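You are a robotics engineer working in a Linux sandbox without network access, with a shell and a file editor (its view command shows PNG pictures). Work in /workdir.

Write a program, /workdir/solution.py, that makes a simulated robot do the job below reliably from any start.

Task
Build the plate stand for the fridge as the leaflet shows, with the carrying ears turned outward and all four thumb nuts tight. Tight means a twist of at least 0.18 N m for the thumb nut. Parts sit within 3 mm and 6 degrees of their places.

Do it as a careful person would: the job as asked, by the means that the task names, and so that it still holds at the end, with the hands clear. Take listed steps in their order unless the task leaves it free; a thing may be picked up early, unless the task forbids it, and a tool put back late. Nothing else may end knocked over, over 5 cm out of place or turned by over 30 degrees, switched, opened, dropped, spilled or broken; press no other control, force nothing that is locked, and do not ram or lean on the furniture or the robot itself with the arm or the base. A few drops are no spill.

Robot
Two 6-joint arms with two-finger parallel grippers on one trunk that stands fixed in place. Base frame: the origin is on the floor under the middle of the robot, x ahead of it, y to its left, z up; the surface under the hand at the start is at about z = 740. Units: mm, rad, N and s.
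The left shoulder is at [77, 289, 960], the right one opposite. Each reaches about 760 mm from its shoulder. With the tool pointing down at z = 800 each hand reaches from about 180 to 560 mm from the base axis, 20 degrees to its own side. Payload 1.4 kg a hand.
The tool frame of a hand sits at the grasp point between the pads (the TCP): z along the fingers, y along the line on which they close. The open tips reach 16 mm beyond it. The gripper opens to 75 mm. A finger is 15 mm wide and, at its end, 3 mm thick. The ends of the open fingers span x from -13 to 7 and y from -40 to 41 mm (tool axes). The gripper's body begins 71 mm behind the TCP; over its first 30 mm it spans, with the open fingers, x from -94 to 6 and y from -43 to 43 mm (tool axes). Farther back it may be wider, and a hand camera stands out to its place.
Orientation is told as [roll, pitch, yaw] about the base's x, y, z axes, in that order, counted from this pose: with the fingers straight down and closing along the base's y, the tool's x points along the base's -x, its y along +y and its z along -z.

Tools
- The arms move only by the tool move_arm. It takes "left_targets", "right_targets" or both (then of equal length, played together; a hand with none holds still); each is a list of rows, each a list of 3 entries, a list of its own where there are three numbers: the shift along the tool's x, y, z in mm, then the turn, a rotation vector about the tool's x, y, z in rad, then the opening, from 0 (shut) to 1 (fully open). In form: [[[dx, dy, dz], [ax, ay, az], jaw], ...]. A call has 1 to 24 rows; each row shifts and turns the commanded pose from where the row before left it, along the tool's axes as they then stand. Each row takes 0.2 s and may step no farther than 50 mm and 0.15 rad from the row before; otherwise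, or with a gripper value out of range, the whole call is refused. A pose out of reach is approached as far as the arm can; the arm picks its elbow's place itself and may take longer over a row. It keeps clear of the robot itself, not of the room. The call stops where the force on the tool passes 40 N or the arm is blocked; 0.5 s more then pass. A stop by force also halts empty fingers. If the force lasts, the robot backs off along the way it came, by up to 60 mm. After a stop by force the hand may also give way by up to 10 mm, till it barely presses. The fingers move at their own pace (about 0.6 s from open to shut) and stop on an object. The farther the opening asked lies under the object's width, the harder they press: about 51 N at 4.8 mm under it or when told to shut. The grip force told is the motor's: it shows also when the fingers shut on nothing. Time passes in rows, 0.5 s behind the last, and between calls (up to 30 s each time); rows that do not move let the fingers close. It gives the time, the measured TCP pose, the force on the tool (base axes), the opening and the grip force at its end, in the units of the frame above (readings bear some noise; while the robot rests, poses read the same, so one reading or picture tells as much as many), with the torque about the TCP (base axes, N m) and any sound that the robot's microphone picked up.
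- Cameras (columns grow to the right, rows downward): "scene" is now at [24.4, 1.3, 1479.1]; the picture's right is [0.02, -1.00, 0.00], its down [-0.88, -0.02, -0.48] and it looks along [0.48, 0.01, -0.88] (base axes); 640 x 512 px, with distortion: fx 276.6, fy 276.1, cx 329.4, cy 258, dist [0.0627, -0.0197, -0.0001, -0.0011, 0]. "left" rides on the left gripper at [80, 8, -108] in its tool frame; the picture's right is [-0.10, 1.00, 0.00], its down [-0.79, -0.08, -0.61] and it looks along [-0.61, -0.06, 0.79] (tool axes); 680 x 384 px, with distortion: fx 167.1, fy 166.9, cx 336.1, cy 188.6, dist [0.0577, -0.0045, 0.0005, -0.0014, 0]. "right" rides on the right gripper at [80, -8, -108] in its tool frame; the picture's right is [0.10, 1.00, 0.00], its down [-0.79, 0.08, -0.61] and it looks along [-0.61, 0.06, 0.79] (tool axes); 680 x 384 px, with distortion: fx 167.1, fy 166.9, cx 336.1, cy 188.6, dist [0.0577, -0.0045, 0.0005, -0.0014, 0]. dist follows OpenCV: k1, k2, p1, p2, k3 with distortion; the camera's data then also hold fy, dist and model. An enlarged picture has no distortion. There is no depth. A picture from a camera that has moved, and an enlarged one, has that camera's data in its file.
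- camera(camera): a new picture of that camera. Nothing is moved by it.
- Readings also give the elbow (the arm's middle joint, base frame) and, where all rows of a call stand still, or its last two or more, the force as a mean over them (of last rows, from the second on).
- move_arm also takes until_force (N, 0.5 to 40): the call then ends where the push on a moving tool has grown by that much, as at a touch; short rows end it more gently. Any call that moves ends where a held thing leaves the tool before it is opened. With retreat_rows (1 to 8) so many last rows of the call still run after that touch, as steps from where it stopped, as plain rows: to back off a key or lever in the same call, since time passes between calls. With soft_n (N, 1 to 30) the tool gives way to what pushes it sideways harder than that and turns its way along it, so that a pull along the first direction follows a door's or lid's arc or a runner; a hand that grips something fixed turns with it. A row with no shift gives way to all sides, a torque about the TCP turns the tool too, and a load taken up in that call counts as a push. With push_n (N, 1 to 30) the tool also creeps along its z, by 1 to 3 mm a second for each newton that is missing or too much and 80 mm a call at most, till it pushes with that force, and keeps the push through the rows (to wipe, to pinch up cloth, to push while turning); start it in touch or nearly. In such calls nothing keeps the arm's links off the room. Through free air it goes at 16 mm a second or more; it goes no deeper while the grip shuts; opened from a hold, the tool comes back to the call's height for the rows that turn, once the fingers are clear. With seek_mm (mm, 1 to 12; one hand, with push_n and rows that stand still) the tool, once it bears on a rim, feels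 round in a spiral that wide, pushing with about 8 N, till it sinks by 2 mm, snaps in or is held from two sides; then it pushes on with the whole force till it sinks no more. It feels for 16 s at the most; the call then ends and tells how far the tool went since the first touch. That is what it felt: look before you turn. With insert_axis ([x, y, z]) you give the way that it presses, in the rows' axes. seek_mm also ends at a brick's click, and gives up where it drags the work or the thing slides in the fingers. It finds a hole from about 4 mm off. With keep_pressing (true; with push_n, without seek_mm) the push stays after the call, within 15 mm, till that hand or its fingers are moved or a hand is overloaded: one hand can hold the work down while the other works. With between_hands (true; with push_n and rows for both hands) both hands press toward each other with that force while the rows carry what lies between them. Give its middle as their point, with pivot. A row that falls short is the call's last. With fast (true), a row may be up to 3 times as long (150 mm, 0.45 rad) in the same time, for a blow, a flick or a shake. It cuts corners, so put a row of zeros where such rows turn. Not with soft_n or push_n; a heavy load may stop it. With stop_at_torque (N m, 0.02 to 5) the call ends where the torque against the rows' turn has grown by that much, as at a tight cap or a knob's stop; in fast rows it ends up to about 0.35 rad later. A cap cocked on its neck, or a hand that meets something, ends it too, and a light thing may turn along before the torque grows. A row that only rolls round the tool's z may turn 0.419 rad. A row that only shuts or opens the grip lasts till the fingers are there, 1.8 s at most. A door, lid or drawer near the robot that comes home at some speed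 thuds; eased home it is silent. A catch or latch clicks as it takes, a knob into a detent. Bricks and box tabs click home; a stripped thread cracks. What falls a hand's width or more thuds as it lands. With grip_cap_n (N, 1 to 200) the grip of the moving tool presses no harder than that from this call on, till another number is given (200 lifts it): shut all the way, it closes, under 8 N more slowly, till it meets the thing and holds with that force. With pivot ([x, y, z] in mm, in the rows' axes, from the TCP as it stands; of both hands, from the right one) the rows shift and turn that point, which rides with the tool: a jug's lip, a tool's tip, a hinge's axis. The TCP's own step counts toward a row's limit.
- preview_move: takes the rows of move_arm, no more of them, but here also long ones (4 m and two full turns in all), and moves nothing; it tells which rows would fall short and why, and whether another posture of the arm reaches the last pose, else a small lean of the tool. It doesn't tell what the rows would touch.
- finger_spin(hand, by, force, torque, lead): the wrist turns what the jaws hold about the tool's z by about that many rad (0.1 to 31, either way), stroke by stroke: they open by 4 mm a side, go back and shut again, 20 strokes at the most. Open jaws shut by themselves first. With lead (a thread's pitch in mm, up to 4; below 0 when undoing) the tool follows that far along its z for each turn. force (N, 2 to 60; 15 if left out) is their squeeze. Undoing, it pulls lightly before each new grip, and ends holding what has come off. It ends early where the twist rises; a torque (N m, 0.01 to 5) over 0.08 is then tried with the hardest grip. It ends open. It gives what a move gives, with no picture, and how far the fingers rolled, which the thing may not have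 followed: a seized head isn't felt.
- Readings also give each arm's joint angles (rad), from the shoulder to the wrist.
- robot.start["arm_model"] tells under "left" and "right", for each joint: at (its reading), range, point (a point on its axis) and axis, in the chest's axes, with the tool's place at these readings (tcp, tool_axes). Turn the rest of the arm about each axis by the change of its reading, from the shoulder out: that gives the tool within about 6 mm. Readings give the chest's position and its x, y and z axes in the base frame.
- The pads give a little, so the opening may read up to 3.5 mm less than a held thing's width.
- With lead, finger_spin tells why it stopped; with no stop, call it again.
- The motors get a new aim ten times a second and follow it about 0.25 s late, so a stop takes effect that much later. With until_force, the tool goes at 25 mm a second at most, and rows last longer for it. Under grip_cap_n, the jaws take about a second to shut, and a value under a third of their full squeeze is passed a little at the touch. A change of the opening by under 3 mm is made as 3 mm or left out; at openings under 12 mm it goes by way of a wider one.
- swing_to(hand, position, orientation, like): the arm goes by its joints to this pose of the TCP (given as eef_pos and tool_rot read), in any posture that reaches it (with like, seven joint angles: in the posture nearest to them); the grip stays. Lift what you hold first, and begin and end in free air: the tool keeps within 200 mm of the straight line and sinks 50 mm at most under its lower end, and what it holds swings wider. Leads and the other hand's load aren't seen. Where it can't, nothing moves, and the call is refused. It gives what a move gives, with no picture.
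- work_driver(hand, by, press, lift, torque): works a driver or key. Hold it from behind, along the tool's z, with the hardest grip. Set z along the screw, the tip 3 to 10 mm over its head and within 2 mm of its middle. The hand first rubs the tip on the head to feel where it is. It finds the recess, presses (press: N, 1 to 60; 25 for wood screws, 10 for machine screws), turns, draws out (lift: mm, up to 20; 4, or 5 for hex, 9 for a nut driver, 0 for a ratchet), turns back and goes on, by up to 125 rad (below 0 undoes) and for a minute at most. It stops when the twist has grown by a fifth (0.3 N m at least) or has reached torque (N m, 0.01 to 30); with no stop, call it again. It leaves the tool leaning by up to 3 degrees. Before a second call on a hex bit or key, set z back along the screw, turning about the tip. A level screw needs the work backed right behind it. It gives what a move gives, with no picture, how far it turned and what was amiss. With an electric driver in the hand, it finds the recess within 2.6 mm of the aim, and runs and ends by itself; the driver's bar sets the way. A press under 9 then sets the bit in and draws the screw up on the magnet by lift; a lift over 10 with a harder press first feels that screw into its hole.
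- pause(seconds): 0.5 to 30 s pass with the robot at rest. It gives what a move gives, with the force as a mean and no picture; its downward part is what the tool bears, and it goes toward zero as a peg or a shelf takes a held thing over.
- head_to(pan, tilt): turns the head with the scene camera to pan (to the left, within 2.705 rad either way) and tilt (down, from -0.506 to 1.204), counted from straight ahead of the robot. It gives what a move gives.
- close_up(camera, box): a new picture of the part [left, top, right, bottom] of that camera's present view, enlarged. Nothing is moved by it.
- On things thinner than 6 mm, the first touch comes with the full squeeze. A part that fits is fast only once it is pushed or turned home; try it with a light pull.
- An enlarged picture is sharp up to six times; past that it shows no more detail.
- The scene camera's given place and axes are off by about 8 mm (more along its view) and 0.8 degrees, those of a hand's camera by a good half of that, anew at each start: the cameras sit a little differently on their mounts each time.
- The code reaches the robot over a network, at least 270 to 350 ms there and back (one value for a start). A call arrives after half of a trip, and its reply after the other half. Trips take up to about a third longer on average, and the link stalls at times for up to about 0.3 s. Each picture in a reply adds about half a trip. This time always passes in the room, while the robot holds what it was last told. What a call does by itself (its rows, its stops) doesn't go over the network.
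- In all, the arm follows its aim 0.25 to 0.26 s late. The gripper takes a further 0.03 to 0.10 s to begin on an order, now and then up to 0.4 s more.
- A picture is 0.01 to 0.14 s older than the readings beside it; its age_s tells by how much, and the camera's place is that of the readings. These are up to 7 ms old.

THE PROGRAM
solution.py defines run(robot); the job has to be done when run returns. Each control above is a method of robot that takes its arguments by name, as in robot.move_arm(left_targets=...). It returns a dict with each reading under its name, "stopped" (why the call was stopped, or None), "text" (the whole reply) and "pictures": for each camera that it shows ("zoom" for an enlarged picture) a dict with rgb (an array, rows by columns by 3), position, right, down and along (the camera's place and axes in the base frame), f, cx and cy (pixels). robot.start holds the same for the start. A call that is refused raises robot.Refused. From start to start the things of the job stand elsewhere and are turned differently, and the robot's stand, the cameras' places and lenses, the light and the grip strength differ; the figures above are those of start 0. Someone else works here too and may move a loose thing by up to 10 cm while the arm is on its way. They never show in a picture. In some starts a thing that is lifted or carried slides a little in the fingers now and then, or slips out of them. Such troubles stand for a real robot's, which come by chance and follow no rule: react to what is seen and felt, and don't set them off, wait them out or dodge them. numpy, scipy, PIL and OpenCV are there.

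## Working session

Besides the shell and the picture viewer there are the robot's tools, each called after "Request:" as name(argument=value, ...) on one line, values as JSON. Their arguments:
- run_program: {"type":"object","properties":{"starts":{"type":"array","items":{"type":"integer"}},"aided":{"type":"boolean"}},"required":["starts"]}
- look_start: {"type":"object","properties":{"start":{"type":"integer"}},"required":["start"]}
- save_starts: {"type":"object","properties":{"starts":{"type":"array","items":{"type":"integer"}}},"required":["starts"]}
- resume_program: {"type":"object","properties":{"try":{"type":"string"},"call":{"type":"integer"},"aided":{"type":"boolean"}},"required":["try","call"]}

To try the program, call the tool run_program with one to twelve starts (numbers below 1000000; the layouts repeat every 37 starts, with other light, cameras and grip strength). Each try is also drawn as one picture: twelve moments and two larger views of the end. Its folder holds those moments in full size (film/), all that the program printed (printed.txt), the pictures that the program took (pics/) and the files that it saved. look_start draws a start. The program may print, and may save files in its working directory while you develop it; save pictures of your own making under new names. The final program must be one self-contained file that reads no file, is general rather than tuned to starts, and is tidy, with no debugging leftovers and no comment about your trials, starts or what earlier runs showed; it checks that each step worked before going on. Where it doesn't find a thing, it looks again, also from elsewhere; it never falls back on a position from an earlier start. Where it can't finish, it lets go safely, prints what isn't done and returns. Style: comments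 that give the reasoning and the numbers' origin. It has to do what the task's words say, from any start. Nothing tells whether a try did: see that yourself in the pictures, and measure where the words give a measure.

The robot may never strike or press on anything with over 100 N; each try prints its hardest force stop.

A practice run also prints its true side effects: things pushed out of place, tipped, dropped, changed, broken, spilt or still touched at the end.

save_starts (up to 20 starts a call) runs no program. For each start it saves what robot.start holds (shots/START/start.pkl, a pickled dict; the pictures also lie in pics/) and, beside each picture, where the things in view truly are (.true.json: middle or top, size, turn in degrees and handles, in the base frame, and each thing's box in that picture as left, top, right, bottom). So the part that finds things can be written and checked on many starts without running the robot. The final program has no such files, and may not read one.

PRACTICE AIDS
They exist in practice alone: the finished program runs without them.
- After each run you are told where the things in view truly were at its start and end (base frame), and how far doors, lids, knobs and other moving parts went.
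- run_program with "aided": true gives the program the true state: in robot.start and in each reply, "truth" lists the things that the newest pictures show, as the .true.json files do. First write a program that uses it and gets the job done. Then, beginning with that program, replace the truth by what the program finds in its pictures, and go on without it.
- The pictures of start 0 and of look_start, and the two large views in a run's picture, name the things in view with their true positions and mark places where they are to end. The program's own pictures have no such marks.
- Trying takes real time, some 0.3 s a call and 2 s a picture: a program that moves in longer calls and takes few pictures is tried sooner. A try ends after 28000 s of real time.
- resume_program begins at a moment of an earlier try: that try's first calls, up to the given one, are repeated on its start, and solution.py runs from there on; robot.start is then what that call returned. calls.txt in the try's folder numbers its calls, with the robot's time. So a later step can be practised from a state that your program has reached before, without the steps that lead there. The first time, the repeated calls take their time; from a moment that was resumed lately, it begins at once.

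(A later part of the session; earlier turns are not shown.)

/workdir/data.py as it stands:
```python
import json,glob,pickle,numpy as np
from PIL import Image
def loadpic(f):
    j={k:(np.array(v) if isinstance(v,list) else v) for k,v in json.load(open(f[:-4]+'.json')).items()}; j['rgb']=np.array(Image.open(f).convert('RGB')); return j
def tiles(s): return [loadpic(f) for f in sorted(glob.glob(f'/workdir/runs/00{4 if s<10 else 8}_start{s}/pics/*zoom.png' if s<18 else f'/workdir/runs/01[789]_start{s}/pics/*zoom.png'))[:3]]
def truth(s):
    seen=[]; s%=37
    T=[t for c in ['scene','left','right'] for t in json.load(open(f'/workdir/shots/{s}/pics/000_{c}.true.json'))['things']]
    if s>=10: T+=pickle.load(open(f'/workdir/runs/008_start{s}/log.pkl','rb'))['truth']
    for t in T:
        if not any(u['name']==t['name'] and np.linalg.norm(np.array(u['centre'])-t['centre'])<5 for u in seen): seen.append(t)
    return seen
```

```bash
cd /workdir; cat p/70_planning.py | head -330
```

```text
# ---------------------------------------------------------------------------------- planning

MARGIN = 16.0  # kept from everything on long moves: the arm trails by up to 1 cm, and things are known to 5 mm
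SLACK = 0.03  # kept from the joints' ends, so that the commands can lead (rad)
BACK = 65.0  # a hand looks at a part from this far before it takes it
LIFT = 25.0  # a part goes straight up this far, off its peg or rails, before it is carried
OWN_GAP = 5.0  # kept from the mounting plate on top of all else, as the robot changes any row that would touch it
HAND_BOX = np.array([(-94, -70, -150), (104, 70, TIP)])
HAND_BALLS = np.array([(-5, 0, -5, 25), (-25, 0, -45, 42), (-44, 0, -90, 62), (35, 0, -118, 25), (88, 0, -118, 32)])


def apart(A, B):
    """How far the hand's ends are moved from one tool pose to another."""
    return norm(put(A, HAND_BOX) - put(B, HAND_BOX), axis=-1).max(-1)


def hand_points(opening, dense=False):
    """The hand's corners in the tool's frame, the fingers' first; if dense, points between them too."""
    groups = [put(Y, s.corners) for s in FINGER for Y in (shift(y=opening / 2), MIRROR @ shift(y=opening / 2))]
    groups += [s.corners for s in PALM]
    if dense:
        groups = [(a + b) / 2 for g in groups for a, b in itertools.combinations_with_replacement(g, 2)]
    return np.vstack(groups)


def box_gap(box, points):
    return np.maximum(box.lo - points, points - box.hi).max(-1)


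def hand_gap(points, opening):
    """How far points in the tool's frame are from the hand, at least."""
    beside = np.column_stack([points[:, 0], abs(points[:, 1]) - opening / 2, points[:, 2]])
    return np.min([(p @ s.planes[:, :3].T + s.planes[:, 3]).max(1)
                   for p, solids in ((beside, FINGER), (points, PALM)) for s in solids], axis=0)


def arm_balls(frames):
    """Balls (n, 8, 4) that cover forearm and wrist, sized from pictures of the arm."""
    elbow, pitch, wrist, tool = (frame[..., :3, 3] for frame in frames)
    centres = [elbow + s * (pitch - elbow) for s in (0, 0.25, 0.5, 0.75, 1)]
    centres += [(pitch + wrist) / 2, wrist, put(frames[2], [(-10, 0, 60)])[..., 0, :]]
    radii = np.broadcast_to([45, 45, 45, 45, 45, 45, 55, 42], tool.shape[:-1] + (8,))
    return np.concatenate([np.stack(centres, -2), radii[..., None]], -1)


def own_gap(frames):
    """With the wrist bent and rolled far, the camera comes to the hand's own forearm."""
    camera = put(frames[3], PALM[3].corners.mean(0, keepdims=True))
    return norm(camera - arm_balls(frames)[:, 3:5, :3], axis=2).min(1) - 72


def plate_gap(arm, q, opening):
    """How far the hand keeps from the mounting plate by the joints' readings, which the robot itself goes by."""
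    T = forward(arm.sign, q - arm.offsets)
    gap, near = np.full(len(T), 99.0), (T[:, 0, 3] < 350) & (T[:, 2, 3] < 1000)
    corners = put(T[near], hand_points(opening))
    edges = T[near, None, :3, 3] * (0, 1, 0) + [(PLATE.hi[0], y, z) for y in range(-144, 145, 12) for z in (PLATE.lo[2], PLATE.hi[2])]
    edges = put(inv(T[near]), edges.clip(PLATE.lo, PLATE.hi))
    gap[near] = np.minimum(box_gap(PLATE, corners).min(1), hand_gap(edges.reshape(-1, 3), opening).reshape(edges.shape[:2]).min(1))
    return gap - OWN_GAP


def behind_plate(arm, T, point):
    """For tool poses T: whether the mounting plate hides a point on the table from the hand's camera, or nearly."""
    eye = (T @ arm.rig.cal.mounts[arm.side])[..., :3, 3]
    share = ((eye[..., 2:] - PLATE.hi[2]) / np.maximum(eye[..., 2:] - point[2], 1)).clip(0)
    return box_gap(PLATE, eye + share * (point - eye)) < 10


def put_balls(T, rows):
    return np.concatenate([put(T, rows[:, :3]), np.broadcast_to(rows[:, 3:], (*T.shape[:-2], len(rows), 1))], -1)


def arms_gap(arms, postures):
    """How far the two arms keep from each other, in postures whose arrays broadcast."""
    a, b = (np.concatenate([arm_balls(frames), put_balls(frames[3], HAND_BALLS)], -2)
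            for frames in (arm.frames(q) for arm, q in zip(arms, postures)))
    a, b = a[..., :, None, :], b[..., None, :, :]
    return (norm(a[..., :3] - b[..., :3], axis=-1) - a[..., 3] - b[..., 3]).min((-1, -2))


def row_of_balls(a, b, radius=4):
    return np.insert(np.linspace(a, b, int(norm(np.subtract(a, b)) / 12)), 3, radius, axis=1)


JOINT_WEIGHTS = np.array([1, 1, 1, 0.6, 0.5, 0.3])


def leg(a, b):
    """Postures from a (left out) to b, 25 mrad apart at most."""
    return np.linspace(a, b, 2 + int(abs(b - a).max() / 0.025))[1:]


def by_stops(stops, free):
    """The shortest free way from the first posture to the second through any of the others."""
    cost = norm((stops[:, None] - stops) * JOINT_WEIGHTS, axis=2) + 0.25
    checked = set()
    for _ in range(100):
        distance, before = dijkstra(cost, indices=1, return_predecessors=True)
        if np.isinf(distance[0]):
            break
        way = [0]
        while way[-1] != 1:
            way.append(before[way[-1]])
        # The legs at the ends are the likeliest to be blocked.
        for i, j in sorted(set(zip(way, way[1:])) - checked, key=min):
            if not free(leg(stops[i], stops[j])).all():
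                cost[i, j] = cost[j, i] = np.inf
                break
            checked.add((i, j))
        else:
            return stops[way]
    return None


def by_trees(stops, free):
    """A free way from the first posture to the second, by random trees that grow from both till they meet."""
    def grow(tree, target):
        branch = min(tree, key=lambda way: norm((way[-1] - target) * JOINT_WEIGHTS))
        steps = leg(branch[-1], target)
        count = np.r_[free(steps), False].argmin()
        if count:
            tree.append([*branch, steps[count - 1]])
        return count, count == len(steps)

    random, trees = np.random.default_rng(0), [[[end]] for end in stops[:2]]
    for _ in range(1000):
        tree, other = sorted(trees, key=lambda t: len(t) * random.random())
        near = tree[random.integers(len(tree))][-1] if random.random() < 0.8 else random.choice(stops)
        if grow(tree, near + random.normal(size=6) * random.choice((0.04, 0.1, 0.25)) / JOINT_WEIGHTS)[0] \
                and grow(other, tree[-1][-1])[1]:
            rough = trees[0][-1] + trees[1][-1][-2::-1]
            way, k = rough[:1], 0
            while k < len(rough) - 1:
                k = next((j for j in range(len(rough) - 1, k + 1, -1) if free(leg(rough[k], rough[j])).all()), k + 1)
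                way.append(rough[k])
            return np.array(way)
    return None


class Room:
    """All that an arm has to keep clear of: the furniture, some things, and perhaps the other arm."""

    def __init__(self, chart, things, other=None, posture=None):
        self.chart = chart
        small = [np.zeros((3, 4))] + [balls(*thing) for thing in things]  # the tree below needs three balls at least
        if chart.leaflet is not None:
            small += [row_of_balls((x, y, TABLE), (x + LEAN * CARD, y, TABLE + CARD)) for x, y in chart.leaflet]
        # The head's mast and the shoulders, with room for the distance that the robot keeps from itself.
        self.large = np.array([(0, 0, z, 70) for z in range(850, 1400, 70)]
                              + [(60, y, z, r) for y in (300, -300) for z, r in ((880, 50), (950, 70))])
        if other is not None:
            frames = other.frames(other.q if posture is None else posture)
            small.append(np.insert(put(frames[3], hand_points(other.opening, True)), 3, 4 if posture is None else 0, axis=1))
            self.large = np.vstack([self.large, arm_balls(frames)])
        self.small = np.vstack(small)
        self.tree = cKDTree(self.small[:, :3])

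    def furniture_gap(self, points):
        """How far points are from the large balls, the leaflet and what stands beside the table."""
        x, y, z = np.moveaxis(points, -1, 0)
        low, high = self.chart.sides
        # Beyond the table's sides there may be a wall, or someone else's things.
        gap = np.minimum(y - low, high - y) + 15
        if self.chart.leaflet is not None:
            (x0, y0), (x1, y1) = self.chart.leaflet
            before = x0 + (x1 - x0) * (y - y0) / (y1 - y0) + LEAN * (z - TABLE) - x
            gap = np.minimum(gap, np.max([before, y0 - y, y - y1, z - TABLE - CARD], axis=0))
        return np.minimum(gap, (norm(points[..., None, :] - self.large[:, :3], axis=-1) - self.large[:, 3]).min(-1))

    def ball_gap(self, rows, floor=True):
        """How far balls (n, k, 4) keep from everything, for each n."""
        centres, radii = rows[..., :3], rows[..., 3]
        distance, nearest = self.tree.query(centres, k=3)
        gap = np.min([(distance - self.small[nearest, 3]).min(-1), self.furniture_gap(centres), box_gap(PLATE, centres) - OWN_GAP], axis=0)
        if floor:
            gap = np.minimum(gap, centres[..., 2] - self.chart.height(centres))
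        return (gap - radii).min(-1)

    def clearance(self, arm, q, opening, load=None, dig=0.0):
        """How far the arm in postures q (n, 6) keeps from everything, up to 30 mm; -99 out of reach.

        The fingertips may come `dig` mm nearer to the floor than that.
        """
        out = np.full(len(q), -99.0)
        valid = arm.slack(q) > SLACK
        if not valid.any():
            return out
        frames = arm.frames(q[valid])
        T, body, corners = frames[3], arm_balls(frames), hand_points(opening)
        points = put(T, corners)
        floor = points[..., 2] - self.chart.height(points) + dig * (corners[:, 2] > -11)
        gap = np.minimum(np.minimum(floor, self.furniture_gap(points)).min(1), self.ball_gap(body[:, 2:])).clip(None, 30)
        gap = np.where(own_gap(frames) < 0, -99, np.minimum(gap, plate_gap(arm, q[valid], opening)))
        near = self.small[cKDTree(T[:, :3, 3]).query(self.small[:, :3])[0] < 210]
        local = put(inv(T), near[:, :3])
        n, m = np.nonzero(((local > HAND_BOX[0] - 35) & (local < HAND_BOX[1] + 35)).all(2) & (gap > -5)[:, None])
        np.minimum.at(gap, n, hand_gap(local[n, m], opening) - near[m, 3])
        if load is not None:
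            gap = np.minimum(gap, self.ball_gap(put_balls(T, load)))
        out[valid] = gap
        return out

    def route(self, arm, goal):
        """Postures that lead to the goal posture by a free way; None if there is none."""
        opening, load = max(arm.opening, arm.jaw), arm.load
        ends = np.array([arm.q, goal])
        poses, gaps = arm.frames(ends)[3], self.clearance(arm, ends, opening, load)
        stops = [np.r_[end[0], 0, 1.2, 0.5, np.pi / 2, roll] for end in ends for roll in (0, *ends[:, 5])]
        for T in poses:
            outward = np.r_[unit(T[:2, 3] - (60, 300 * arm.sign)), 0]
            for up, inward, pitch in itertools.product((30, 65, 105, 150, 200, 260), (0, 60, 140, -60), (0, 0.5)):
                via = twist(np.r_[0, 0, 0, pitch * np.cross(outward, UP)]) @ T
                via[:3, 3] = T[:3, 3] + up * UP - inward * outward
                stops.append(arm.solve(via))
            stops += [arm.solve(T @ shift(z=-back)) for back in (30, 70)]

        for search_way, margin, widening in ((by_stops, MARGIN, 0.2), (by_stops, MARGIN, 0.06),
                                             (by_trees, MARGIN, 0.1), (by_trees, 0.6 * MARGIN, 0.03)):
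            def free(q):
                # Next to its ends a way may be as tight as they are.
                gone = apart(arm.frames(np.nan_to_num(q))[3][:, None], poses)
                needed = np.minimum(margin, (gaps.clip(-20) - 2.5 + widening * gone).min(1))
                return self.clearance(arm, q, opening, load) >= needed

            way = search_way(np.vstack([ends, np.array(stops)[free(np.array(stops))]]), free)
            if way is not None:
                return way[1:]
        return None

    def access(self, arm, T, width, spare=7.0):
        """What it costs to bring the hand, open by `spare` mm a side, to each of the tool poses T,
        and the poses from which to do it: straight back along the fingers, or straight up."""
        cost, before = np.full(len(T), np.inf), T.copy()
        q, opening = arm.solve(T), width + 2 * spare
        gap = self.clearance(arm, q, opening, dig=9)
        index = np.flatnonzero(gap > 0)
        gap = np.minimum(gap[index], self.clearance(arm, q[index], width + spare / 2, dig=9) + 2)
        for extra, direction in ((0, -T[index, :3, 2]), (0.3, UP)):
            way = np.repeat(T[None, index], 4, 0)
            way[..., :3, 3] += np.array([0.15, 0.35, 0.65, 1])[:, None, None] * BACK * direction
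            postures = arm.solve(way)
            gaps = self.clearance(arm, postures.reshape(-1, 6), opening, dig=9).reshape(4, -1)
            least = np.minimum(gap, np.minimum(gaps[:3].min(0), gaps[3] - 5))
            reach = np.minimum(arm.slack(postures[3]), arm.slack(q[index]))
            total = np.where(least > 0, extra + (np.maximum(8 - least, 0) / 3) ** 2 + 1.5 * ramp(reach, 0.25, 0) ** 2, np.inf)
            better = total < cost[index]
            cost[index[better]], before[index[better]] = total[better], way[3, better]
        return cost, before


class Choice:
    """For one arm and each grip of a kind: the least cost, and the tool's poses that go with it."""

    def __init__(self, cost, **poses):
        """The arguments have a first axis of alternatives; the best of them is kept."""
        best, grips = cost.argmin(0), np.arange(cost.shape[1])
        self.cost = cost[best, grips]
        self.poses = {name: value[best, grips] for name, value in poses.items()}

    def __getitem__(self, g):
        return {name: value[g] for name, value in self.poses.items()}


def takes(room, arm, part, grips, letting_go=False, failed=(), tried=()):
    """How an arm can take a resting part by each of the grips, or let go of one that it has put there.

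    Tool poses like those that have `failed` are avoided. The more have been `tried` for a
    look, the more one like the last is preferred.
    """
    X = np.repeat((part.X @ part.kind.same)[:, None], len(grips), 1)
    T = X @ np.array([grip.release @ grip.held if letting_go else grip.pose for grip in grips])
    cost, before = np.full(T.shape[:2], np.inf), T.copy()
    lifted = arm.slack(arm.solve(shift(z=LIFT) @ T)) > SLACK
    for span in {grip.span for grip in grips}:
        which = lifted & (T[..., 2, 2] < 0.1) & [grip.span == span for grip in grips]
        cost[which], before[which] = room.access(arm, T[which], span)
    # Rails and pegs on the mats show as clutter; a fingertip shouldn't land on any.
    for g, grip in enumerate(grips):
        tips = put(T[:, g], [(x, y * (grip.span / 2 + d), TIP) for x in (-6, 6) for y in (1, -1) for d in (2, 9)])
        cost[:, g] += 3 * (room.chart.read(room.chart.clutter, tips) & (tips[..., 2] < TABLE + 2 * MAT)).mean(1)
        cost[:, g] += grip.cost * (not letting_go)
    cost += 3 * behind_plate(arm, before, part.centre)
    for pose in failed:
        cost += 4 * ramp(apart(T, pose), 60, 10)
    if tried:
        cost += 1.5 * len(tried) ** 2 * ramp(apart(T, tried[-1]), 10, 40)
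    return Choice(cost, part=X, tool=T, before=before)


def fits(room, arm, kind, stand, place, grips):
    """How an arm can bring a part to its place in the stand. `room` has the stand in it.

    Besides the poses it tells how high over its place the part is clear of all, and from what
    height it has to slide down the rod by itself because the hand can go no lower.
    """
    upright = kind.same[kind.same[:, 2, 2] > 0]
    X = np.repeat((stand @ place @ upright)[:, None], len(grips), 1)
    T = X @ np.array([grip.held for grip in grips])
    cost, before, (clear, drop) = np.full(T.shape[:2], np.inf), T.copy(), np.zeros((2, *T.shape[:2]))
    top = ROD_TOP - place[2, 3]
    lifts = np.r_[np.arange(0, top, 12), top + 10, top + MARGIN + 6]
    for g, grip in enumerate(grips):
        twin = next(k for k, other in enumerate(grips) if other.final == grip.final and (other.held == grip.held).all())
        if twin < g:
            for table in (cost, T, before, clear, drop):
                table[:, g] = table[:, twin]
        if twin < g or not grip.final:
            continue
        q = arm.solve(np.array([shift(z=lift) for lift in lifts])[:, None] @ T[:, g])
        reach = arm.slack(q)
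        turns = np.flatnonzero(reach[len(lifts) // 2 if kind is RING else -2] > SLACK)
        if kind is NUT:  # the wrist has to roll a quarter turn on from there
            rolled = [arm.slack(arm.solve(T[turns, g] @ turn(2, roll))) for roll in (0.5, 1.0, 1.6)]
            turns = turns[np.min(rolled, axis=0) > SLACK]
        if not len(turns):
            continue
        gaps = room.clearance(arm, q[:, turns].reshape(-1, 6), grip.width + 8).reshape(len(lifts), -1)
        for k, s in enumerate(turns):
            free = np.flatnonzero(gaps[:, k] > -99)
            high = free[-1] if len(free) else 0
            blocked = np.flatnonzero(gaps[:high + 1, k] < (0.5 if kind in (RING, NUT, EAR) else 3))
            low = blocked[-1] + 1 if len(blocked) else 0
            # Only a sleeve may slide, once it is well on its rod, and less far than would make it thud.
            if low == 0 or (kind in (SHORT, LONG) and low <= high and lifts[low] <= min(top - 25, 75)):
                clear[s, g], drop[s, g] = lifts[high], lifts[low]
                cost[s, g] = (lifts[low] / 40) ** 2 + 2 * ramp(reach[low:high + 1, s].min(), 0.25, 0) ** 2 \
                    + (max(8 - gaps[low + 1:high + 1, k].min(initial=8), 0) / 3) ** 2
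        if kind is not NUT:  # which the hand leaves the way it came
            possible = np.flatnonzero(np.isfinite(cost[:, g]))
```

```bash
cd /workdir; sed -n 331,540p p/70_planning.py
```

```text
            T[possible, g, 2, 3] += drop[possible, g]
            leave, before[possible, g] = room.access(arm, T[possible, g], grip.width, spare=4)
            cost[possible, g] += 0.3 * leave
    return Choice(cost, part=X, tool=T, before=before, clear=clear, drop=drop)


def rolling(arm, X, start, end, step, sink=0.0):
    """Postures that turn a hand clockwise about a nut at X, from one angle to another, as it sinks by so many mm."""
    shares = eased(abs(end - start) / step)
    path = arm.solve(np.array([shift(z=-s * sink) @ X @ turn(2, -start - s * (end - start)) @ NUT.grips[0].held for s in shares]))
    if np.isnan(path).any():
        raise Trouble(f"the {arm.side} hand can't turn the nut")
    return path


def stroke(arm, X):
    """The clockwise angles between which a hand can turn about a nut at X, 3 rad at most and as far from its limits as can be."""
    angles = np.arange(-3.2, 3.21, 0.1)
    q = arm.solve(X @ turn(2, -angles) @ NUT.grips[0].held)
    here = abs(angles).argmin()
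    room = np.where(own_gap(arm.frames(np.nan_to_num(q))) > 0, arm.slack(q), -1)
    ends = [(i, j) for i in range(here + 1) for j in range(here + 1, min(i + 31, len(angles)))]
    i, j = max(ends, key=lambda e: (e[1] - e[0]) * ramp(room[e[0]:e[1] + 1].min(), 0, 0.12) + room[e[0]:e[1] + 1].min())
    return angles[i], angles[j]


def on_level_ground(chart, points):
    """For rows of points: 0 if all lie on the bare table, MAT if all on a clear piece of mat, else NaN."""
    table = morph(chart.table & (1 - chart.mats), cv2.MORPH_ERODE, 5, 5)
    mat = morph(chart.mats & (1 - chart.clutter), cv2.MORPH_ERODE, 7, 7)
    return np.where(chart.read(table, points).all(-1), 0, np.where(chart.read(mat, points).all(-1), MAT, np.nan))


def spots(room, kind, count):
    """Roomy, level places where a part can be put down the right way up, well spread over the table."""
    yaws = around(1) if kind.round else around(12)[:12 // len(kind.same)]
    X = np.array([shift(x, y, TABLE) @ turn(2, yaw) for x in range(220, 560, 20) for y in range(-480, 500, 20) for yaw in yaws])
    core = balls(kind.body, np.eye(4))
    X[:, 2, 3] += on_level_ground(room.chart, put(X, np.vstack([core[:, :3], kind.corners[::3]])))
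    X = X[np.isfinite(X[:, 2, 3])]
    gap = room.ball_gap(put_balls(X, core), floor=False)
    X, gap = X[gap > 20], gap[gap > 20]
    # Near the middle both arms reach it.
    appeal, out = np.minimum(gap, 70) - 0.15 * norm(X[:, :2, 3] - (380, 0), axis=1), []
    while len(out) < count and (appeal > -np.inf).any():
        out.append(Part(kind, X[appeal.argmax()]))
        away = norm(put(X, kind.holes) - put(out[-1].X, kind.holes), axis=-1).max(-1)
        appeal = np.where(away < 50, -np.inf, appeal - 30 * ramp(away, 200, 50))
    return out


class Onward:
    """What it costs to bring a part from a hand to any of its open places, for each arm and grip."""

    STOP = 3.0  # for putting it down and taking it anew
    HAND_OVER = 9.0  # for passing it to the other hand in the air
    EASY = 4.0  # a way that costs less than this is taken without looking further

    def __init__(self, room, arms, kind, stand, places):
        self.room, self.arms, self.kind, self.stops = room, arms, kind, None
        self.cost = {arm: np.min([fits(room, arm, kind, stand, place, kind.grips).cost for place in places], axis=0) for arm in arms}

    def allow_stops(self, more):
        """Lets it be put down on the way, twice at most, or handed over; `stops` gets the places with the cost from there."""
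        if self.stops is None:
            places = more + spots(self.room, self.kind, 10)
            down, up = ([{arm: takes(self.room, arm, place, self.kind.grips, letting_go).cost for arm in self.arms}
                         for place in places] for letting_go in (True, False))
            for _ in range(2):
                rest = [self.STOP + min((take[arm] + self.cost[arm]).min() for arm in self.arms) for take in up]
                self.cost = {arm: np.min([cost, *(d[arm] + r for d, r in zip(down, rest))], axis=0) for arm, cost in self.cost.items()}
            self.stops = [(place, r) for place, r in zip(places, rest) if np.isfinite(r)]
            self.in_one_hand = self.cost
            self.cost = {arm: np.minimum(self.cost[arm], self.HAND_OVER + self.cost[arm.rig.other(arm)].min()) for arm in self.arms}

    def add_stops(self, holder, grip):
        """Looks among many more spots for a few on which a hand can put the part down as it holds it."""
        places = (place for place in spots(self.room, self.kind, 80) if np.isfinite(takes(self.room, holder, place, [grip], True).cost[0]))
        for place in itertools.islice(places, 4):
            rest = min((takes(self.room, arm, place, self.kind.grips).cost + self.in_one_hand[arm]).min() for arm in self.arms)
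            self.stops.append((place, self.STOP + rest))


def meeting(chart, things, giver, onward):
    """Where in the air one hand can pass its part to the other, for which each grip costs `onward`.

    Tells the part's pose there, the taking grip, and the taker's pose in the part's frame.
    """
    taker, kind = giver.rig.other(giver), giver.part.kind
    turns = np.tile(np.eye(4), (1500, 1, 1))
    turns[:, :3, :3] = Rotation.random(len(turns), random_state=0).as_matrix()
    X = np.concatenate([shift(x, y, z) @ turns @ shift(*-kind.middle) for x in (330, 430) for y in (-70, 0, 70) for z in (1010, 1090)])

    def reach(arm, T):
        return np.minimum(arm.slack(arm.solve(T)), arm.slack(arm.solve(T @ shift(z=-BACK))))

    ease = reach(giver, X @ giver.hold)
    X, ease, options = X[ease > 0.12], ease[ease > 0.12], []
    for g in onward.argsort()[:24]:
        grip = kind.grips[g]
        for hold in kind.same @ grip.pose:
            # Each hand has to be clear of the other, with the open one anywhere on its way in or out.
            gap = min(hand_gap(put(inv(a) @ b @ shift(z=-back), hand_points(wide + 10, True)), narrow).min() for back in (0, 12, 30)
                      for a, b, narrow, wide in ((giver.hold, hold, giver.grip.width, grip.width), (hold, giver.hold, grip.width, giver.grip.width)))
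            if gap > 4 and np.isfinite(onward[g]):
                both = np.minimum(ease, reach(taker, X @ hold))
                options += [(onward[g] + grip.cost + 3 * ramp(gap, 12, 4) + 4 * ramp(both[k], 0.5, 0), X[k], grip, hold)
                            for k in np.argsort(-both)[:8] if both[k] > 0.12]
    for _, pose, grip, hold in sorted(options, key=lambda option: option[0])[:200]:
        qa, qb = (arm.solve(pose @ h @ np.array([np.eye(4), shift(z=-BACK)])) for arm, h in ((giver, giver.hold), (taker, hold)))
        room = Room(chart, things)
        if min(room.clearance(giver, qa, FULL, giver.load).min(), room.clearance(taker, qb, FULL).min()) > MARGIN + 5 \
                and Room(chart, [], giver, qa[0]).clearance(taker, qb, grip.width + 10).min() > 2:
            return pose, grip, hold
    raise Trouble(f"the {kind.name} can't be passed from hand to hand")


def can_take(room, arms, part):
    return any(np.isfinite(takes(room, arm, part, part.kind.grips).cost).any() for arm in arms)


def viewpoints(room, arm, target, distance):
    """Free postures from which a hand's camera has the target 17 degrees off the fingers' way,
    which is clear of them, and the tool's poses in these."""
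    eye = arm.rig.cal.mounts[arm.side][:3, 3] + distance * np.array([-np.sin(0.3), 0, np.cos(0.3)])
    T = shift(*target) @ np.array([turn(2, yaw) @ turn(1, -pitch) @ turn(2, roll) @ DOWN @ shift(*-eye)
                                   for yaw in around(18) for pitch in (0, 0.3, 0.6, 0.9) for roll in (0, 0.8, -0.8)])
    q = arm.solve(T)
    free = (arm.slack(q) > 0.15) & (T[:, 0, 3] > 205) & (room.clearance(arm, q, FULL) > MARGIN + 10)
    return q[free], T[free]


def overreach(arms, X):
    """For stands at X: how far the worst rod's end lies beyond where a hand can turn a nut, fingers straight down."""
    rods, radii, beyond = put(X, [(*rod, 0) for rod in RODS]), np.arange(320.0, 420.0), []
    for arm in arms:
        shoulder = np.array([60, 300 * arm.sign, 0])
        T = np.array([shift(*shoulder) @ shift(r, 0, TABLE + ROD_TOP + 5) for r in radii]) @ NUT.grips[0].held
        beyond.append(norm((rods - shoulder)[..., :2], axis=-1) - radii[arm.slack(arm.solve(T)) > 0.05].max(initial=320))
    return np.min(beyond, axis=0).max(-1)


def stand_goals(chart, parts, arms, here):
    """Better places for the stand, on the bare table: the best first, each with the parts in its way."""
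    X = np.array([shift(x, y, TABLE) @ turn(2, yaw_of(here) + yaw) for x in range(280, 440, 10)
                  for y in range(-140, 150, 10) for yaw in np.radians(np.arange(-100, 101, 10))])
    rim = np.array([(x, y, 0) for x in np.linspace(-135, 135, 10) for y in np.linspace(-75, 75, 6)])
    X = X[(on_level_ground(chart, put(X, rim)) == 0) & (overreach(arms, X) < overreach(arms, here) - 15)]
    gaps = np.full((len(X), len(parts) + 1), 99.0)
    for k, part in enumerate(parts):
        core = balls(*part.thing)
        gaps[:, k] = (norm(np.maximum(abs(put(inv(X), core[:, :3])[..., :2]) - (135, 75), 0), axis=-1) - core[:, 3]).min(1)
    far, near = overreach(arms, X), put(X, [(*rod, 0) for rod in RODS])[..., 0].min(1)
    cost = (np.maximum(far + 40, 0) / 40) ** 2 + 10 * (far > 0) + (np.maximum(260 - near, 0) / 20) ** 2 \
        + (ramp(gaps, 60, 8) ** 2 + 4 * (gaps < 8)).sum(1)
    while np.isfinite(cost).any():
        best = cost.argmin()
        yield X[best], [part for part, gap in zip(parts, gaps[best]) if gap < 8]
        cost[norm(put(X, rim[[0, -1]]) - put(X[best], rim[[0, -1]]), axis=-1).max(-1) < 35] = np.inf


def carried(here, goal, lift, shares):
    """The stand's poses, lifted, on the way to the goal."""
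    yaw = yaw_of(inv(here) @ goal)
    return np.array([shift(*(s * (goal - here)[:3, 3] + lift * UP)) @ here @ turn(2, s * yaw) for s in shares])


def carry_plan(chart, loose, group, arms, here, goal):
    """How both hands, on two rods that lie diagonally, carry the stand `group` to the goal: the lift,
    and for each arm its tool's poses in the stand's frame (holding, before, after). None if they can't."""
    room, core = Room(chart, loose), np.vstack([balls(body, Y) for body, Y in group])
    # Low over the table, else over the flat parts, else over the standing sleeves.
    lift = next((h for h in (18, 45, 100) if room.ball_gap(put_balls(carried(here, goal, h, np.linspace(0, 1, 19)), core)).min() > 12), None)
    if lift is None:
        return None
    way = np.array([here, *carried(here, goal, lift, np.linspace(0, 1, 7)), goal])
    rooms = [Room(chart, loose + [(body, X @ Y) for body, Y in group]) for X in (here, goal)]
    filled = max(put(Y, body[0].corners)[:, 2].max() for body, Y in group)
    grips = [(turn(2, yaw) @ Grip((0, 0, z), 8, pitch).pose, (pitch / 60) ** 2 + z / 100) for yaw in around(24)
             for z in (ROD_TOP - 45, ROD_TOP - 9) if z > filled + 6 for pitch in (0, 20, 35, 50, 65)]

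    def best_holds(arm, rod):
        G, cost = shift(*rod) @ np.array([G for G, _ in grips]), np.array([c for _, c in grips])
        q = arm.solve(way[:, None] @ G)
        reach = arm.slack(q).min(0)
        cost = cost + 3 * ramp(reach, 0.3, 0) ** 2
        keep = [k for k in cost.argsort() if reach[k] > 0.08][:40]
        G, cost, q = G[keep], cost[keep], q[:, keep]
        cost[room.clearance(arm, q.reshape(-1, 6), 8).reshape(q.shape[:2]).min(0) < MARGIN] = np.inf
        (start, before), (end, after) = (r.access(arm, X @ G, 8) for r, X in zip(rooms, (here, goal)))
        cost += 0.3 * (start + end)
        keep = np.isfinite(cost)
        poses = np.stack([G, inv(here) @ before, inv(goal) @ after], 1)
        return cost[keep], np.concatenate([q, arm.solve(np.array([before, after]))])[:, keep], poses[keep]

    best = np.inf, None
    for rod, opposite in zip(RODS, RODS[::-1]):
        (cost_a, qa, poses_a), (cost_b, qb, poses_b) = best_holds(arms[0], rod), best_holds(arms[1], opposite)
        if len(cost_a) and len(cost_b):
            # All along the way, and while either hand comes or goes with the other one holding on.
            last = len(way) - 1
            pairs = [(k, k) for k in range(len(way))] + [(0, -2), (-2, 0), (last, -1), (-1, last)]
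            gap = np.min([arms_gap(arms, (qa[i, :, None], qb[j, None])) for i, j in pairs], axis=0)
            cost = np.where(gap > 25, cost_a[:, None] + cost_b + 2 * ramp(gap, 70, 25), np.inf)
            i, j = np.unravel_index(cost.argmin(), cost.shape)
            if cost[i, j] < best[0]:
                best = cost[i, j], (lift, dict(zip(arms, (poses_a[i], poses_b[j]))))
    return best[1]
```

```bash
cd /workdir; cat devrun.py dev.py; ls runs/024_start22 runs/024_start23 runs/024_start23/ov | head -80
```

```text
# ======================= development wrapper
import os, re, pickle, time, traceback, glob
np.set_printoptions(precision=2, suppress=True, linewidth=200)
LOG = open("log.txt", "a", buffering=1)
FRAMES = open("frames.pkl", "ab")
os.makedirs("ov", exist_ok=True); os.makedirs("st", exist_ok=True)
DEV = dict(calls=0, pics=0, view=None, t=0, truth=[], depth=0, fits=[])
def log(*a): print(f"[{DEV['calls']} t{DEV['t']:.0f}]" + " " * DEV["depth"], *a, file=LOG)
class Spy:
    def __init__(s, r): s.r = r; s.start = r.start; s.Refused = r.Refused
    def __getattr__(s, n):
        def f(**k):
            DEV["calls"] += 1
            if DEV["calls"] > DEV.get("cap", 1200): raise RuntimeError("cap")
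            try: r = getattr(s.r, n)(**k)
            except s.Refused as e: log("REFUSED", n, e); raise
            DEV["t"] = r.get("time", DEV["t"])
            if r.get("truth"): DEV["truth"] = r["truth"]
            DEV["text"] = r.get("text", "")
            if n == "close_up": DEV["pics"] += 1
            if r.get("stopped") or n in ("finger_spin",) or re.search("sound|hear|thud|crack|click", r.get("text", "")) or "seek_mm" in k: log("TEXT", n, re.sub(r"(left|right)_(joint|elbow|tool_rot).*\n|chest.*\n|head pan.*", "", r["text"]).replace("\n", " | ")[:900])
            return r
        return f
_vi = View.__init__
def _view_init(s, *a, **k): _vi(s, *a, **k); DEV["view"] = s; DEV["fits"] = []
View.__init__ = _view_init
_vf = View.fit
def _view_fit(s, *a, **k): f = _vf(s, *a, **k); DEV["fits"].append(f.good); return f
View.fit = _view_fit
def overlay(name, things, others=(), **more):
    v = DEV["view"]; bodies = {id(k.body): k.name for k in [STAND, *KIT]}
    pickle.dump(dict(name=name, call=DEV["calls"], pic=DEV["pics"], camera=v.camera, screens=[X for _, X in v.screens], truth=DEV["truth"], things=[(bodies[id(b)], X) for b, X in things], **more), FRAMES); FRAMES.flush()
    v = DEV["view"]; im = v.rgb[..., ::-1].copy()
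    for t in things:
        for u in v.outline([t], [o for o in [*things, *others] if o is not t], gap=4)[1]: cv2.circle(im, tuple(np.round(u).astype(int)), 0, (0, 0, 255), -1)
    cv2.imwrite(f"ov/{DEV['calls']:04d}_{name}.jpg", im, [1, 92])
TN = {"base": "plate stand base", "ring": "plate ring", "bar": "plate bar", "ear": "carrying ear"}
def vs_truth(kind, X):
    c = put(X, (0, 0, 96)) if kind is STAND else kind.centre(X)
    T = [t for t in DEV["truth"] if t["name"] == TN.get(kind.name, kind.name)]
    if not T: return ""
    t = min(T, key=lambda t: norm(c - t["centre"]))
    return f"err {c - t['centre']} tilt {t.get('tilt')} dyaw {(np.degrees(yaw_of(X)) - t['yaw'] + 45) % 90 - 45:.1f}"
def true_miss(kind, stand, X):
    """estimated minus true place of a part relative to the stand"""
    out = []
    for name, c in ((TN.get(kind.name, kind.name), kind.centre(stand @ X)), (TN["base"], put(stand, (0, 0, 96)))):
        T = [t for t in DEV["truth"] if t["name"] == name]
        if not T: return ""
        t = min(T, key=lambda t: norm(c - t["centre"])); out.append((c - t["centre"], t))
    return f"BIAS {stand[:3, :3].T @ (out[0][0] - out[1][0])} truetilt {out[0][1].get('tilt')}"
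def wrap(cls, name, after=None, before=None):
    f = getattr(cls, name)
    def g(s, *a, **k):
        if before: before(s, *a, **k)
        DEV["depth"] += 1
        try: r = f(s, *a, **k)
        except SETBACKS as e:
            if not hasattr(e, "told"):
                if not isinstance(e, Trouble): log("TROUBLE ARITH", traceback.format_exc())
                e.told = 1; log("TROUBLE in", name, e, np.array(DEV["fits"][-6:]))
                if name.startswith("see"): overlay("bad_" + name, [])
            raise
        finally: DEV["depth"] -= 1
        if after:
            try: after(s, r, *a, **k)
            except Exception: log("devfail", traceback.format_exc())
        return r
    setattr(cls, name, g)
def x6(T): x = untwist(T); return np.r_[x[:3], np.degrees(x[3:])]
def force(arm): return np.array(arm.rig.state[arm.side + "_contact_force"])
def a_stand(s, r, arm, view=None, also=()):
    log("stand", arm.side, np.array(DEV["fits"][-3:]), "local", x6(inv(s.cal.stand()) @ r), vs_truth(STAND, r))
    overlay("stand", [(b, r @ Y) for b, Y in s.group] + s.in_hand(arm))
    if arm.part:
        X = inv(r) @ arm.pose @ inv(arm.hold); h = put(X, arm.part.kind.holes)
        rods = np.array(RODS + [(0, 0)]); log("  holes off", np.array([p[:2] - rods[norm(rods - p[:2], axis=1).argmin()] for p in h]).ravel(), "z", h[:, 2], "tilt %.1f" % np.degrees(min(tilt_of(X), np.pi - tilt_of(X))), true_miss(arm.part.kind, r, X))
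wrap(Job, "see_stand", a_stand)
def a_hold(s, r, arm):
    log("hold", arm.side, "%.1f good %.2f n %d" % (arm.opening, r.good, r.count), "vs grip", x6(inv(arm.grip.held) @ arm.hold), vs_truth(arm.part.kind, arm.pose @ inv(arm.hold))); overlay("hold", s.in_hand(arm), tool=arm.pose, prior=DEV["prior"], opening=arm.opening)
wrap(Job, "see_hold", a_hold, lambda s, arm: DEV.update(prior=arm.hold))
def b_part(s, arm, part): DEV["was"] = part.centre
def a_part(s, r, arm, part):
    log("part", part.kind.name, part.centre, "moved", part.centre - DEV["was"], "tilt %.0f" % np.degrees(tilt_of(part.X)), "%.2f" % max(DEV["fits"][-4:]), vs_truth(part.kind, part.X)); overlay("part", s.loose())
wrap(Job, "see_part", a_part, b_part)
def a_survey(s, r, *a):
    log("survey", s.cal.stand()[:2, 3], "%.0f" % np.degrees(yaw_of(s.cal.stand())), vs_truth(STAND, s.cal.stand()), [(p.kind.name[:2], *map(int, p.centre), int(np.degrees(tilt_of(p.X))), round(p.good, 2)) for p in s.parts]); overlay("survey", s.stand_things() + s.loose())
wrap(Job, "survey", a_survey)
def a_closer(s, r, kind, target): log("CLOSER", target, [(p.kind.name[:2], *map(int, p.centre), int(np.degrees(tilt_of(p.X))), round(p.good, 2)) for p in s.parts if p.close]); overlay("closer", s.stand_things() + s.loose())
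wrap(Job, "look_closer", a_closer)
def a_feel(s, r, arm, X, radius): log("feel", radius, "off", (put(arm.pose @ inv(arm.hold), arm.part.kind.holes) - put(X, arm.part.kind.holes)).ravel(), "F", force(arm))
wrap(Job, "feel_down", a_feel)
def _view_fit2(s, *a, **k): f = _view_fit(s, *a, **k); DEV["fit"] = f; return f
View.fit = _view_fit2
def a_seated(s, r, arm, kind, Y):
    f = DEV["fit"]; log("SEATED" if r is not None else "SEATED NOT", kind.name, "good %.2f n %d" % (f.good, f.count), x6(inv(s.cal.stand() @ Y) @ f.X), vs_truth(kind, s.cal.stand() @ Y)); overlay("seated", s.stand_things() + [(kind.body, f.X)])
wrap(Job, "see_seat", a_seated)
wrap(Job, "straight", lambda s, r, arm, T, *a, **k: log("straight", T[:3, 3], "off", (arm.pose - T)[:3, 3], "%.1f deg" % np.degrees(angle_between(T, arm.pose)), "F", force(arm)))
wrap(Job, "travel", lambda s, r, arm, T, *a, **k: log("travel", arm.side, T[:3, 3], "off", (arm.pose - T)[:3, 3]))
wrap(Job, "calibrate", lambda s, r, arm: log("cal", arm.side, (s.cal.x[Calibration.ARM[arm.side]:][:18].reshape(3, 6) * [1, 1, 1, 57, 57, 57]).ravel()))
for n in ("carry_stand", "seat", "put_down", "set_aside", "screw", "let_go", "recover", "hunt", "hand_over", "lower"):
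    if hasattr(Job, n): wrap(Job, n, None, lambda s, *a, n=n, **k: log(n.upper()))
wrap(Job, "pick", lambda s, r, arm, *a: log("picked pitch %.0f" % np.degrees(tilt_of(arm.hold @ DOWN))), lambda s, arm, part, *a: log("PICK", arm.side, part.kind.name, part.centre))
wrap(Arm, "has_strayed", lambda s, r: r and log("TEXT STRAYED", s.side, (s.aim - s.read - s.sag) * 1000, s.read, re.sub(r"(left|right)_(joint|elbow|tool_rot|wrist|opening|gripper).*\n|chest.*\n|head pan.*", "", DEV["text"]).replace("\n", " | ")[:500]))
def a_nut(s, r, arm, X): log("nut", "%.2f" % max(DEV["fits"])); overlay("nut", [(NUT.body, r)])
wrap(Job, "see_nut", a_nut)
wrap(Job, "tighten", lambda s, r, arm, X, *a: log("TEXT TIGHTEN most %.2f at %.2f" % r, put(inv(s.cal.stand()), X[:3, 3])))
wrap(Job, "turn_nut", lambda s, r, arm, X, at, start, end, sq: log("turn %.2f-%.2f" % (start, end), sq, "z %.1f" % (X[2, 3] - TABLE), "tq %.2f" % arm.torque, force(arm), arm.opening))
wrap(Job, "give_up", None, lambda s, e: log("TROUBLE GIVE UP", e))
for n in ("survey", "choose", "make_available", "bring_stand_near", "screw_anew", "begin"): wrap(Job, n)
KINDS = {k.name: k for k in [STAND, *KIT]}
class P(pickle.Pickler):
    def persistent_id(s, o):
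        if isinstance(o, Kind): return o.name
        if isinstance(o, Spy): return "robot"
        if isinstance(o, type) and o.__name__ in globals() and o.__module__ == Job.__module__: return "class " + o.__name__
def save_state(s, *a, **k):
    log("STATE saved; cpu %.0f" % time.process_time()); P(open(f"st/{DEV['calls']}.pkl", "wb")).dump(s)
wrap(Job, "advance", None, save_state)
RESUME = None
def run(robot):
    spy = Spy(robot)
    if "experiment" in globals(): experiment(int(os.getcwd().split("start")[-1]))
    try:
        if RESUME:
            class U(pickle.Unpickler):
                def persistent_load(s, i): return spy if i == "robot" else globals()[i[6:]] if i.startswith("class ") else KINDS[i]
            job = U(open(RESUME, "rb")).load(); DEV["calls"] = int(os.path.basename(RESUME)[:-4]); job.assemble()
        else:
            Job(spy).build()
    except Exception:
        log(traceback.format_exc()); print(traceback.format_exc()[-600:])
    log("END cpu %.0f" % time.process_time(), DEV["pics"], "pics")
import glob,time,pickle,sys,re
for _f in sorted(glob.glob('/workdir/p/[1-9]*.py')): exec(compile(open(_f).read(),_f,'exec'))
from data import *
np.set_printoptions(precision=2,suppress=True,linewidth=170)
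def draw(v,things,im=None,col=(0,255,0),others=(),k=1):
    if im is None: im=cv2.resize(v.rgb,None,fx=k,fy=k,interpolation=cv2.INTER_CUBIC)[...,::-1].copy()
    for u in v.outline(things,others,gap=3)[1]: cv2.circle(im,tuple(np.round((u+.5)*k-.5).astype(int)),0 if k==1 else 1,col,-1)
    return im
def grid(ims,cols,f,scale=1):
    h=max(i.shape[0] for i in ims);w=max(i.shape[1] for i in ims); M=np.zeros((h*((len(ims)+cols-1)//cols),w*cols,3),np.uint8)
    for n,i in enumerate(ims): M[n//cols*h:n//cols*h+i.shape[0],n%cols*w:n%cols*w+i.shape[1]]=i
    cv2.imwrite(f,M if scale==1 else cv2.resize(M,None,fx=scale,fy=scale,interpolation=cv2.INTER_AREA))
def frames(run,pat):
    """(call, picture file, line) for logged lines"""
    calls=[l.split() for l in open(f'runs/{run}/calls.txt')]; shots=[int(c[0]) for c in calls if c[-1]=='close_up']
    files=dict(zip(shots,sorted(glob.glob(f'runs/{run}/pics/*zoom.png'))))
    for l in open(f'runs/{run}/log.txt'):
        m=re.match(r'\[(\d+) t\d+\]\s*'+pat,l)
        if m: yield int(m[1]),files[int(m[1])],l
KINDS={k.name:k for k in [STAND,*KIT]}
class U(pickle.Unpickler):
    def persistent_load(s,i): return None if i=='robot' else globals()[i[6:]] if i.startswith('class ') else KINDS[i]
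    def find_class(s,m,n): return globals()[n] if 'run_path' in m else super().find_class(m,n)
def loadjob(f): return U(open(f,'rb')).load()
def dumped(run,*names):
    files=sorted(glob.glob(f'runs/{run}/pics/*zoom.png')); f=open(f'runs/{run}/frames.pkl','rb')
    while True:
        try: d=pickle.load(f)
        except EOFError: return
        if d['name'] in names: d['file']=files[d['pic']-1]; d['things']=[(KINDS[k],X) for k,X in d['things']]; yield d
import json
def loadpic(f):
    d=json.load(open(f[:-4]+'.json')); d['rgb']=cv2.imread(f)[...,::-1].copy(); return d
def viewof(d,white=np.zeros(3),screens=()): return View(loadpic(d['file']),d['camera'],white,screens)
runs/024_start22:
calls.txt
film
film.png
frames.pkl
log.txt
ov
pics
printed.txt
solution.py
st

runs/024_start23:
calls.txt
film
film.png
frames.pkl
log.txt
ov
pics
printed.txt
solution.py
st

runs/024_start23/ov:
0008_survey.jpg
0010_stand.jpg
0012_stand.jpg
0014_stand.jpg
0016_stand.jpg
0019_stand.jpg
0021_stand.jpg
0023_stand.jpg
0026_stand.jpg
0030_survey.jpg
0032_stand.jpg
0038_stand.jpg
0051_survey.jpg
0053_part.jpg
0058_hold.jpg
0060_hold.jpg
0061_stand.jpg
0063_stand.jpg
0066_hold.jpg
0067_stand.jpg
0071_stand.jpg
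0072_seated.jpg
0075_part.jpg
0080_hold.jpg
0083_hold.jpg
0084_stand.jpg
0086_stand.jpg
0089_hold.jpg
0090_stand.jpg
0094_stand.jpg
0095_seated.jpg
0098_part.jpg
0103_hold.jpg
0105_hold.jpg
0106_stand.jpg
0108_stand.jpg
0111_hold.jpg
0112_stand.jpg
0116_stand.jpg
0117_seated.jpg
0120_part.jpg
0125_hold.jpg
0127_hold.jpg
0128_stand.jpg
0130_stand.jpg
0133_hold.jpg
0134_stand.jpg
0138_stand.jpg
0139_seated.jpg
0142_part.jpg
0147_hold.jpg
0150_hold.jpg
0151_stand.jpg
0153_stand.jpg
0156_hold.jpg
```

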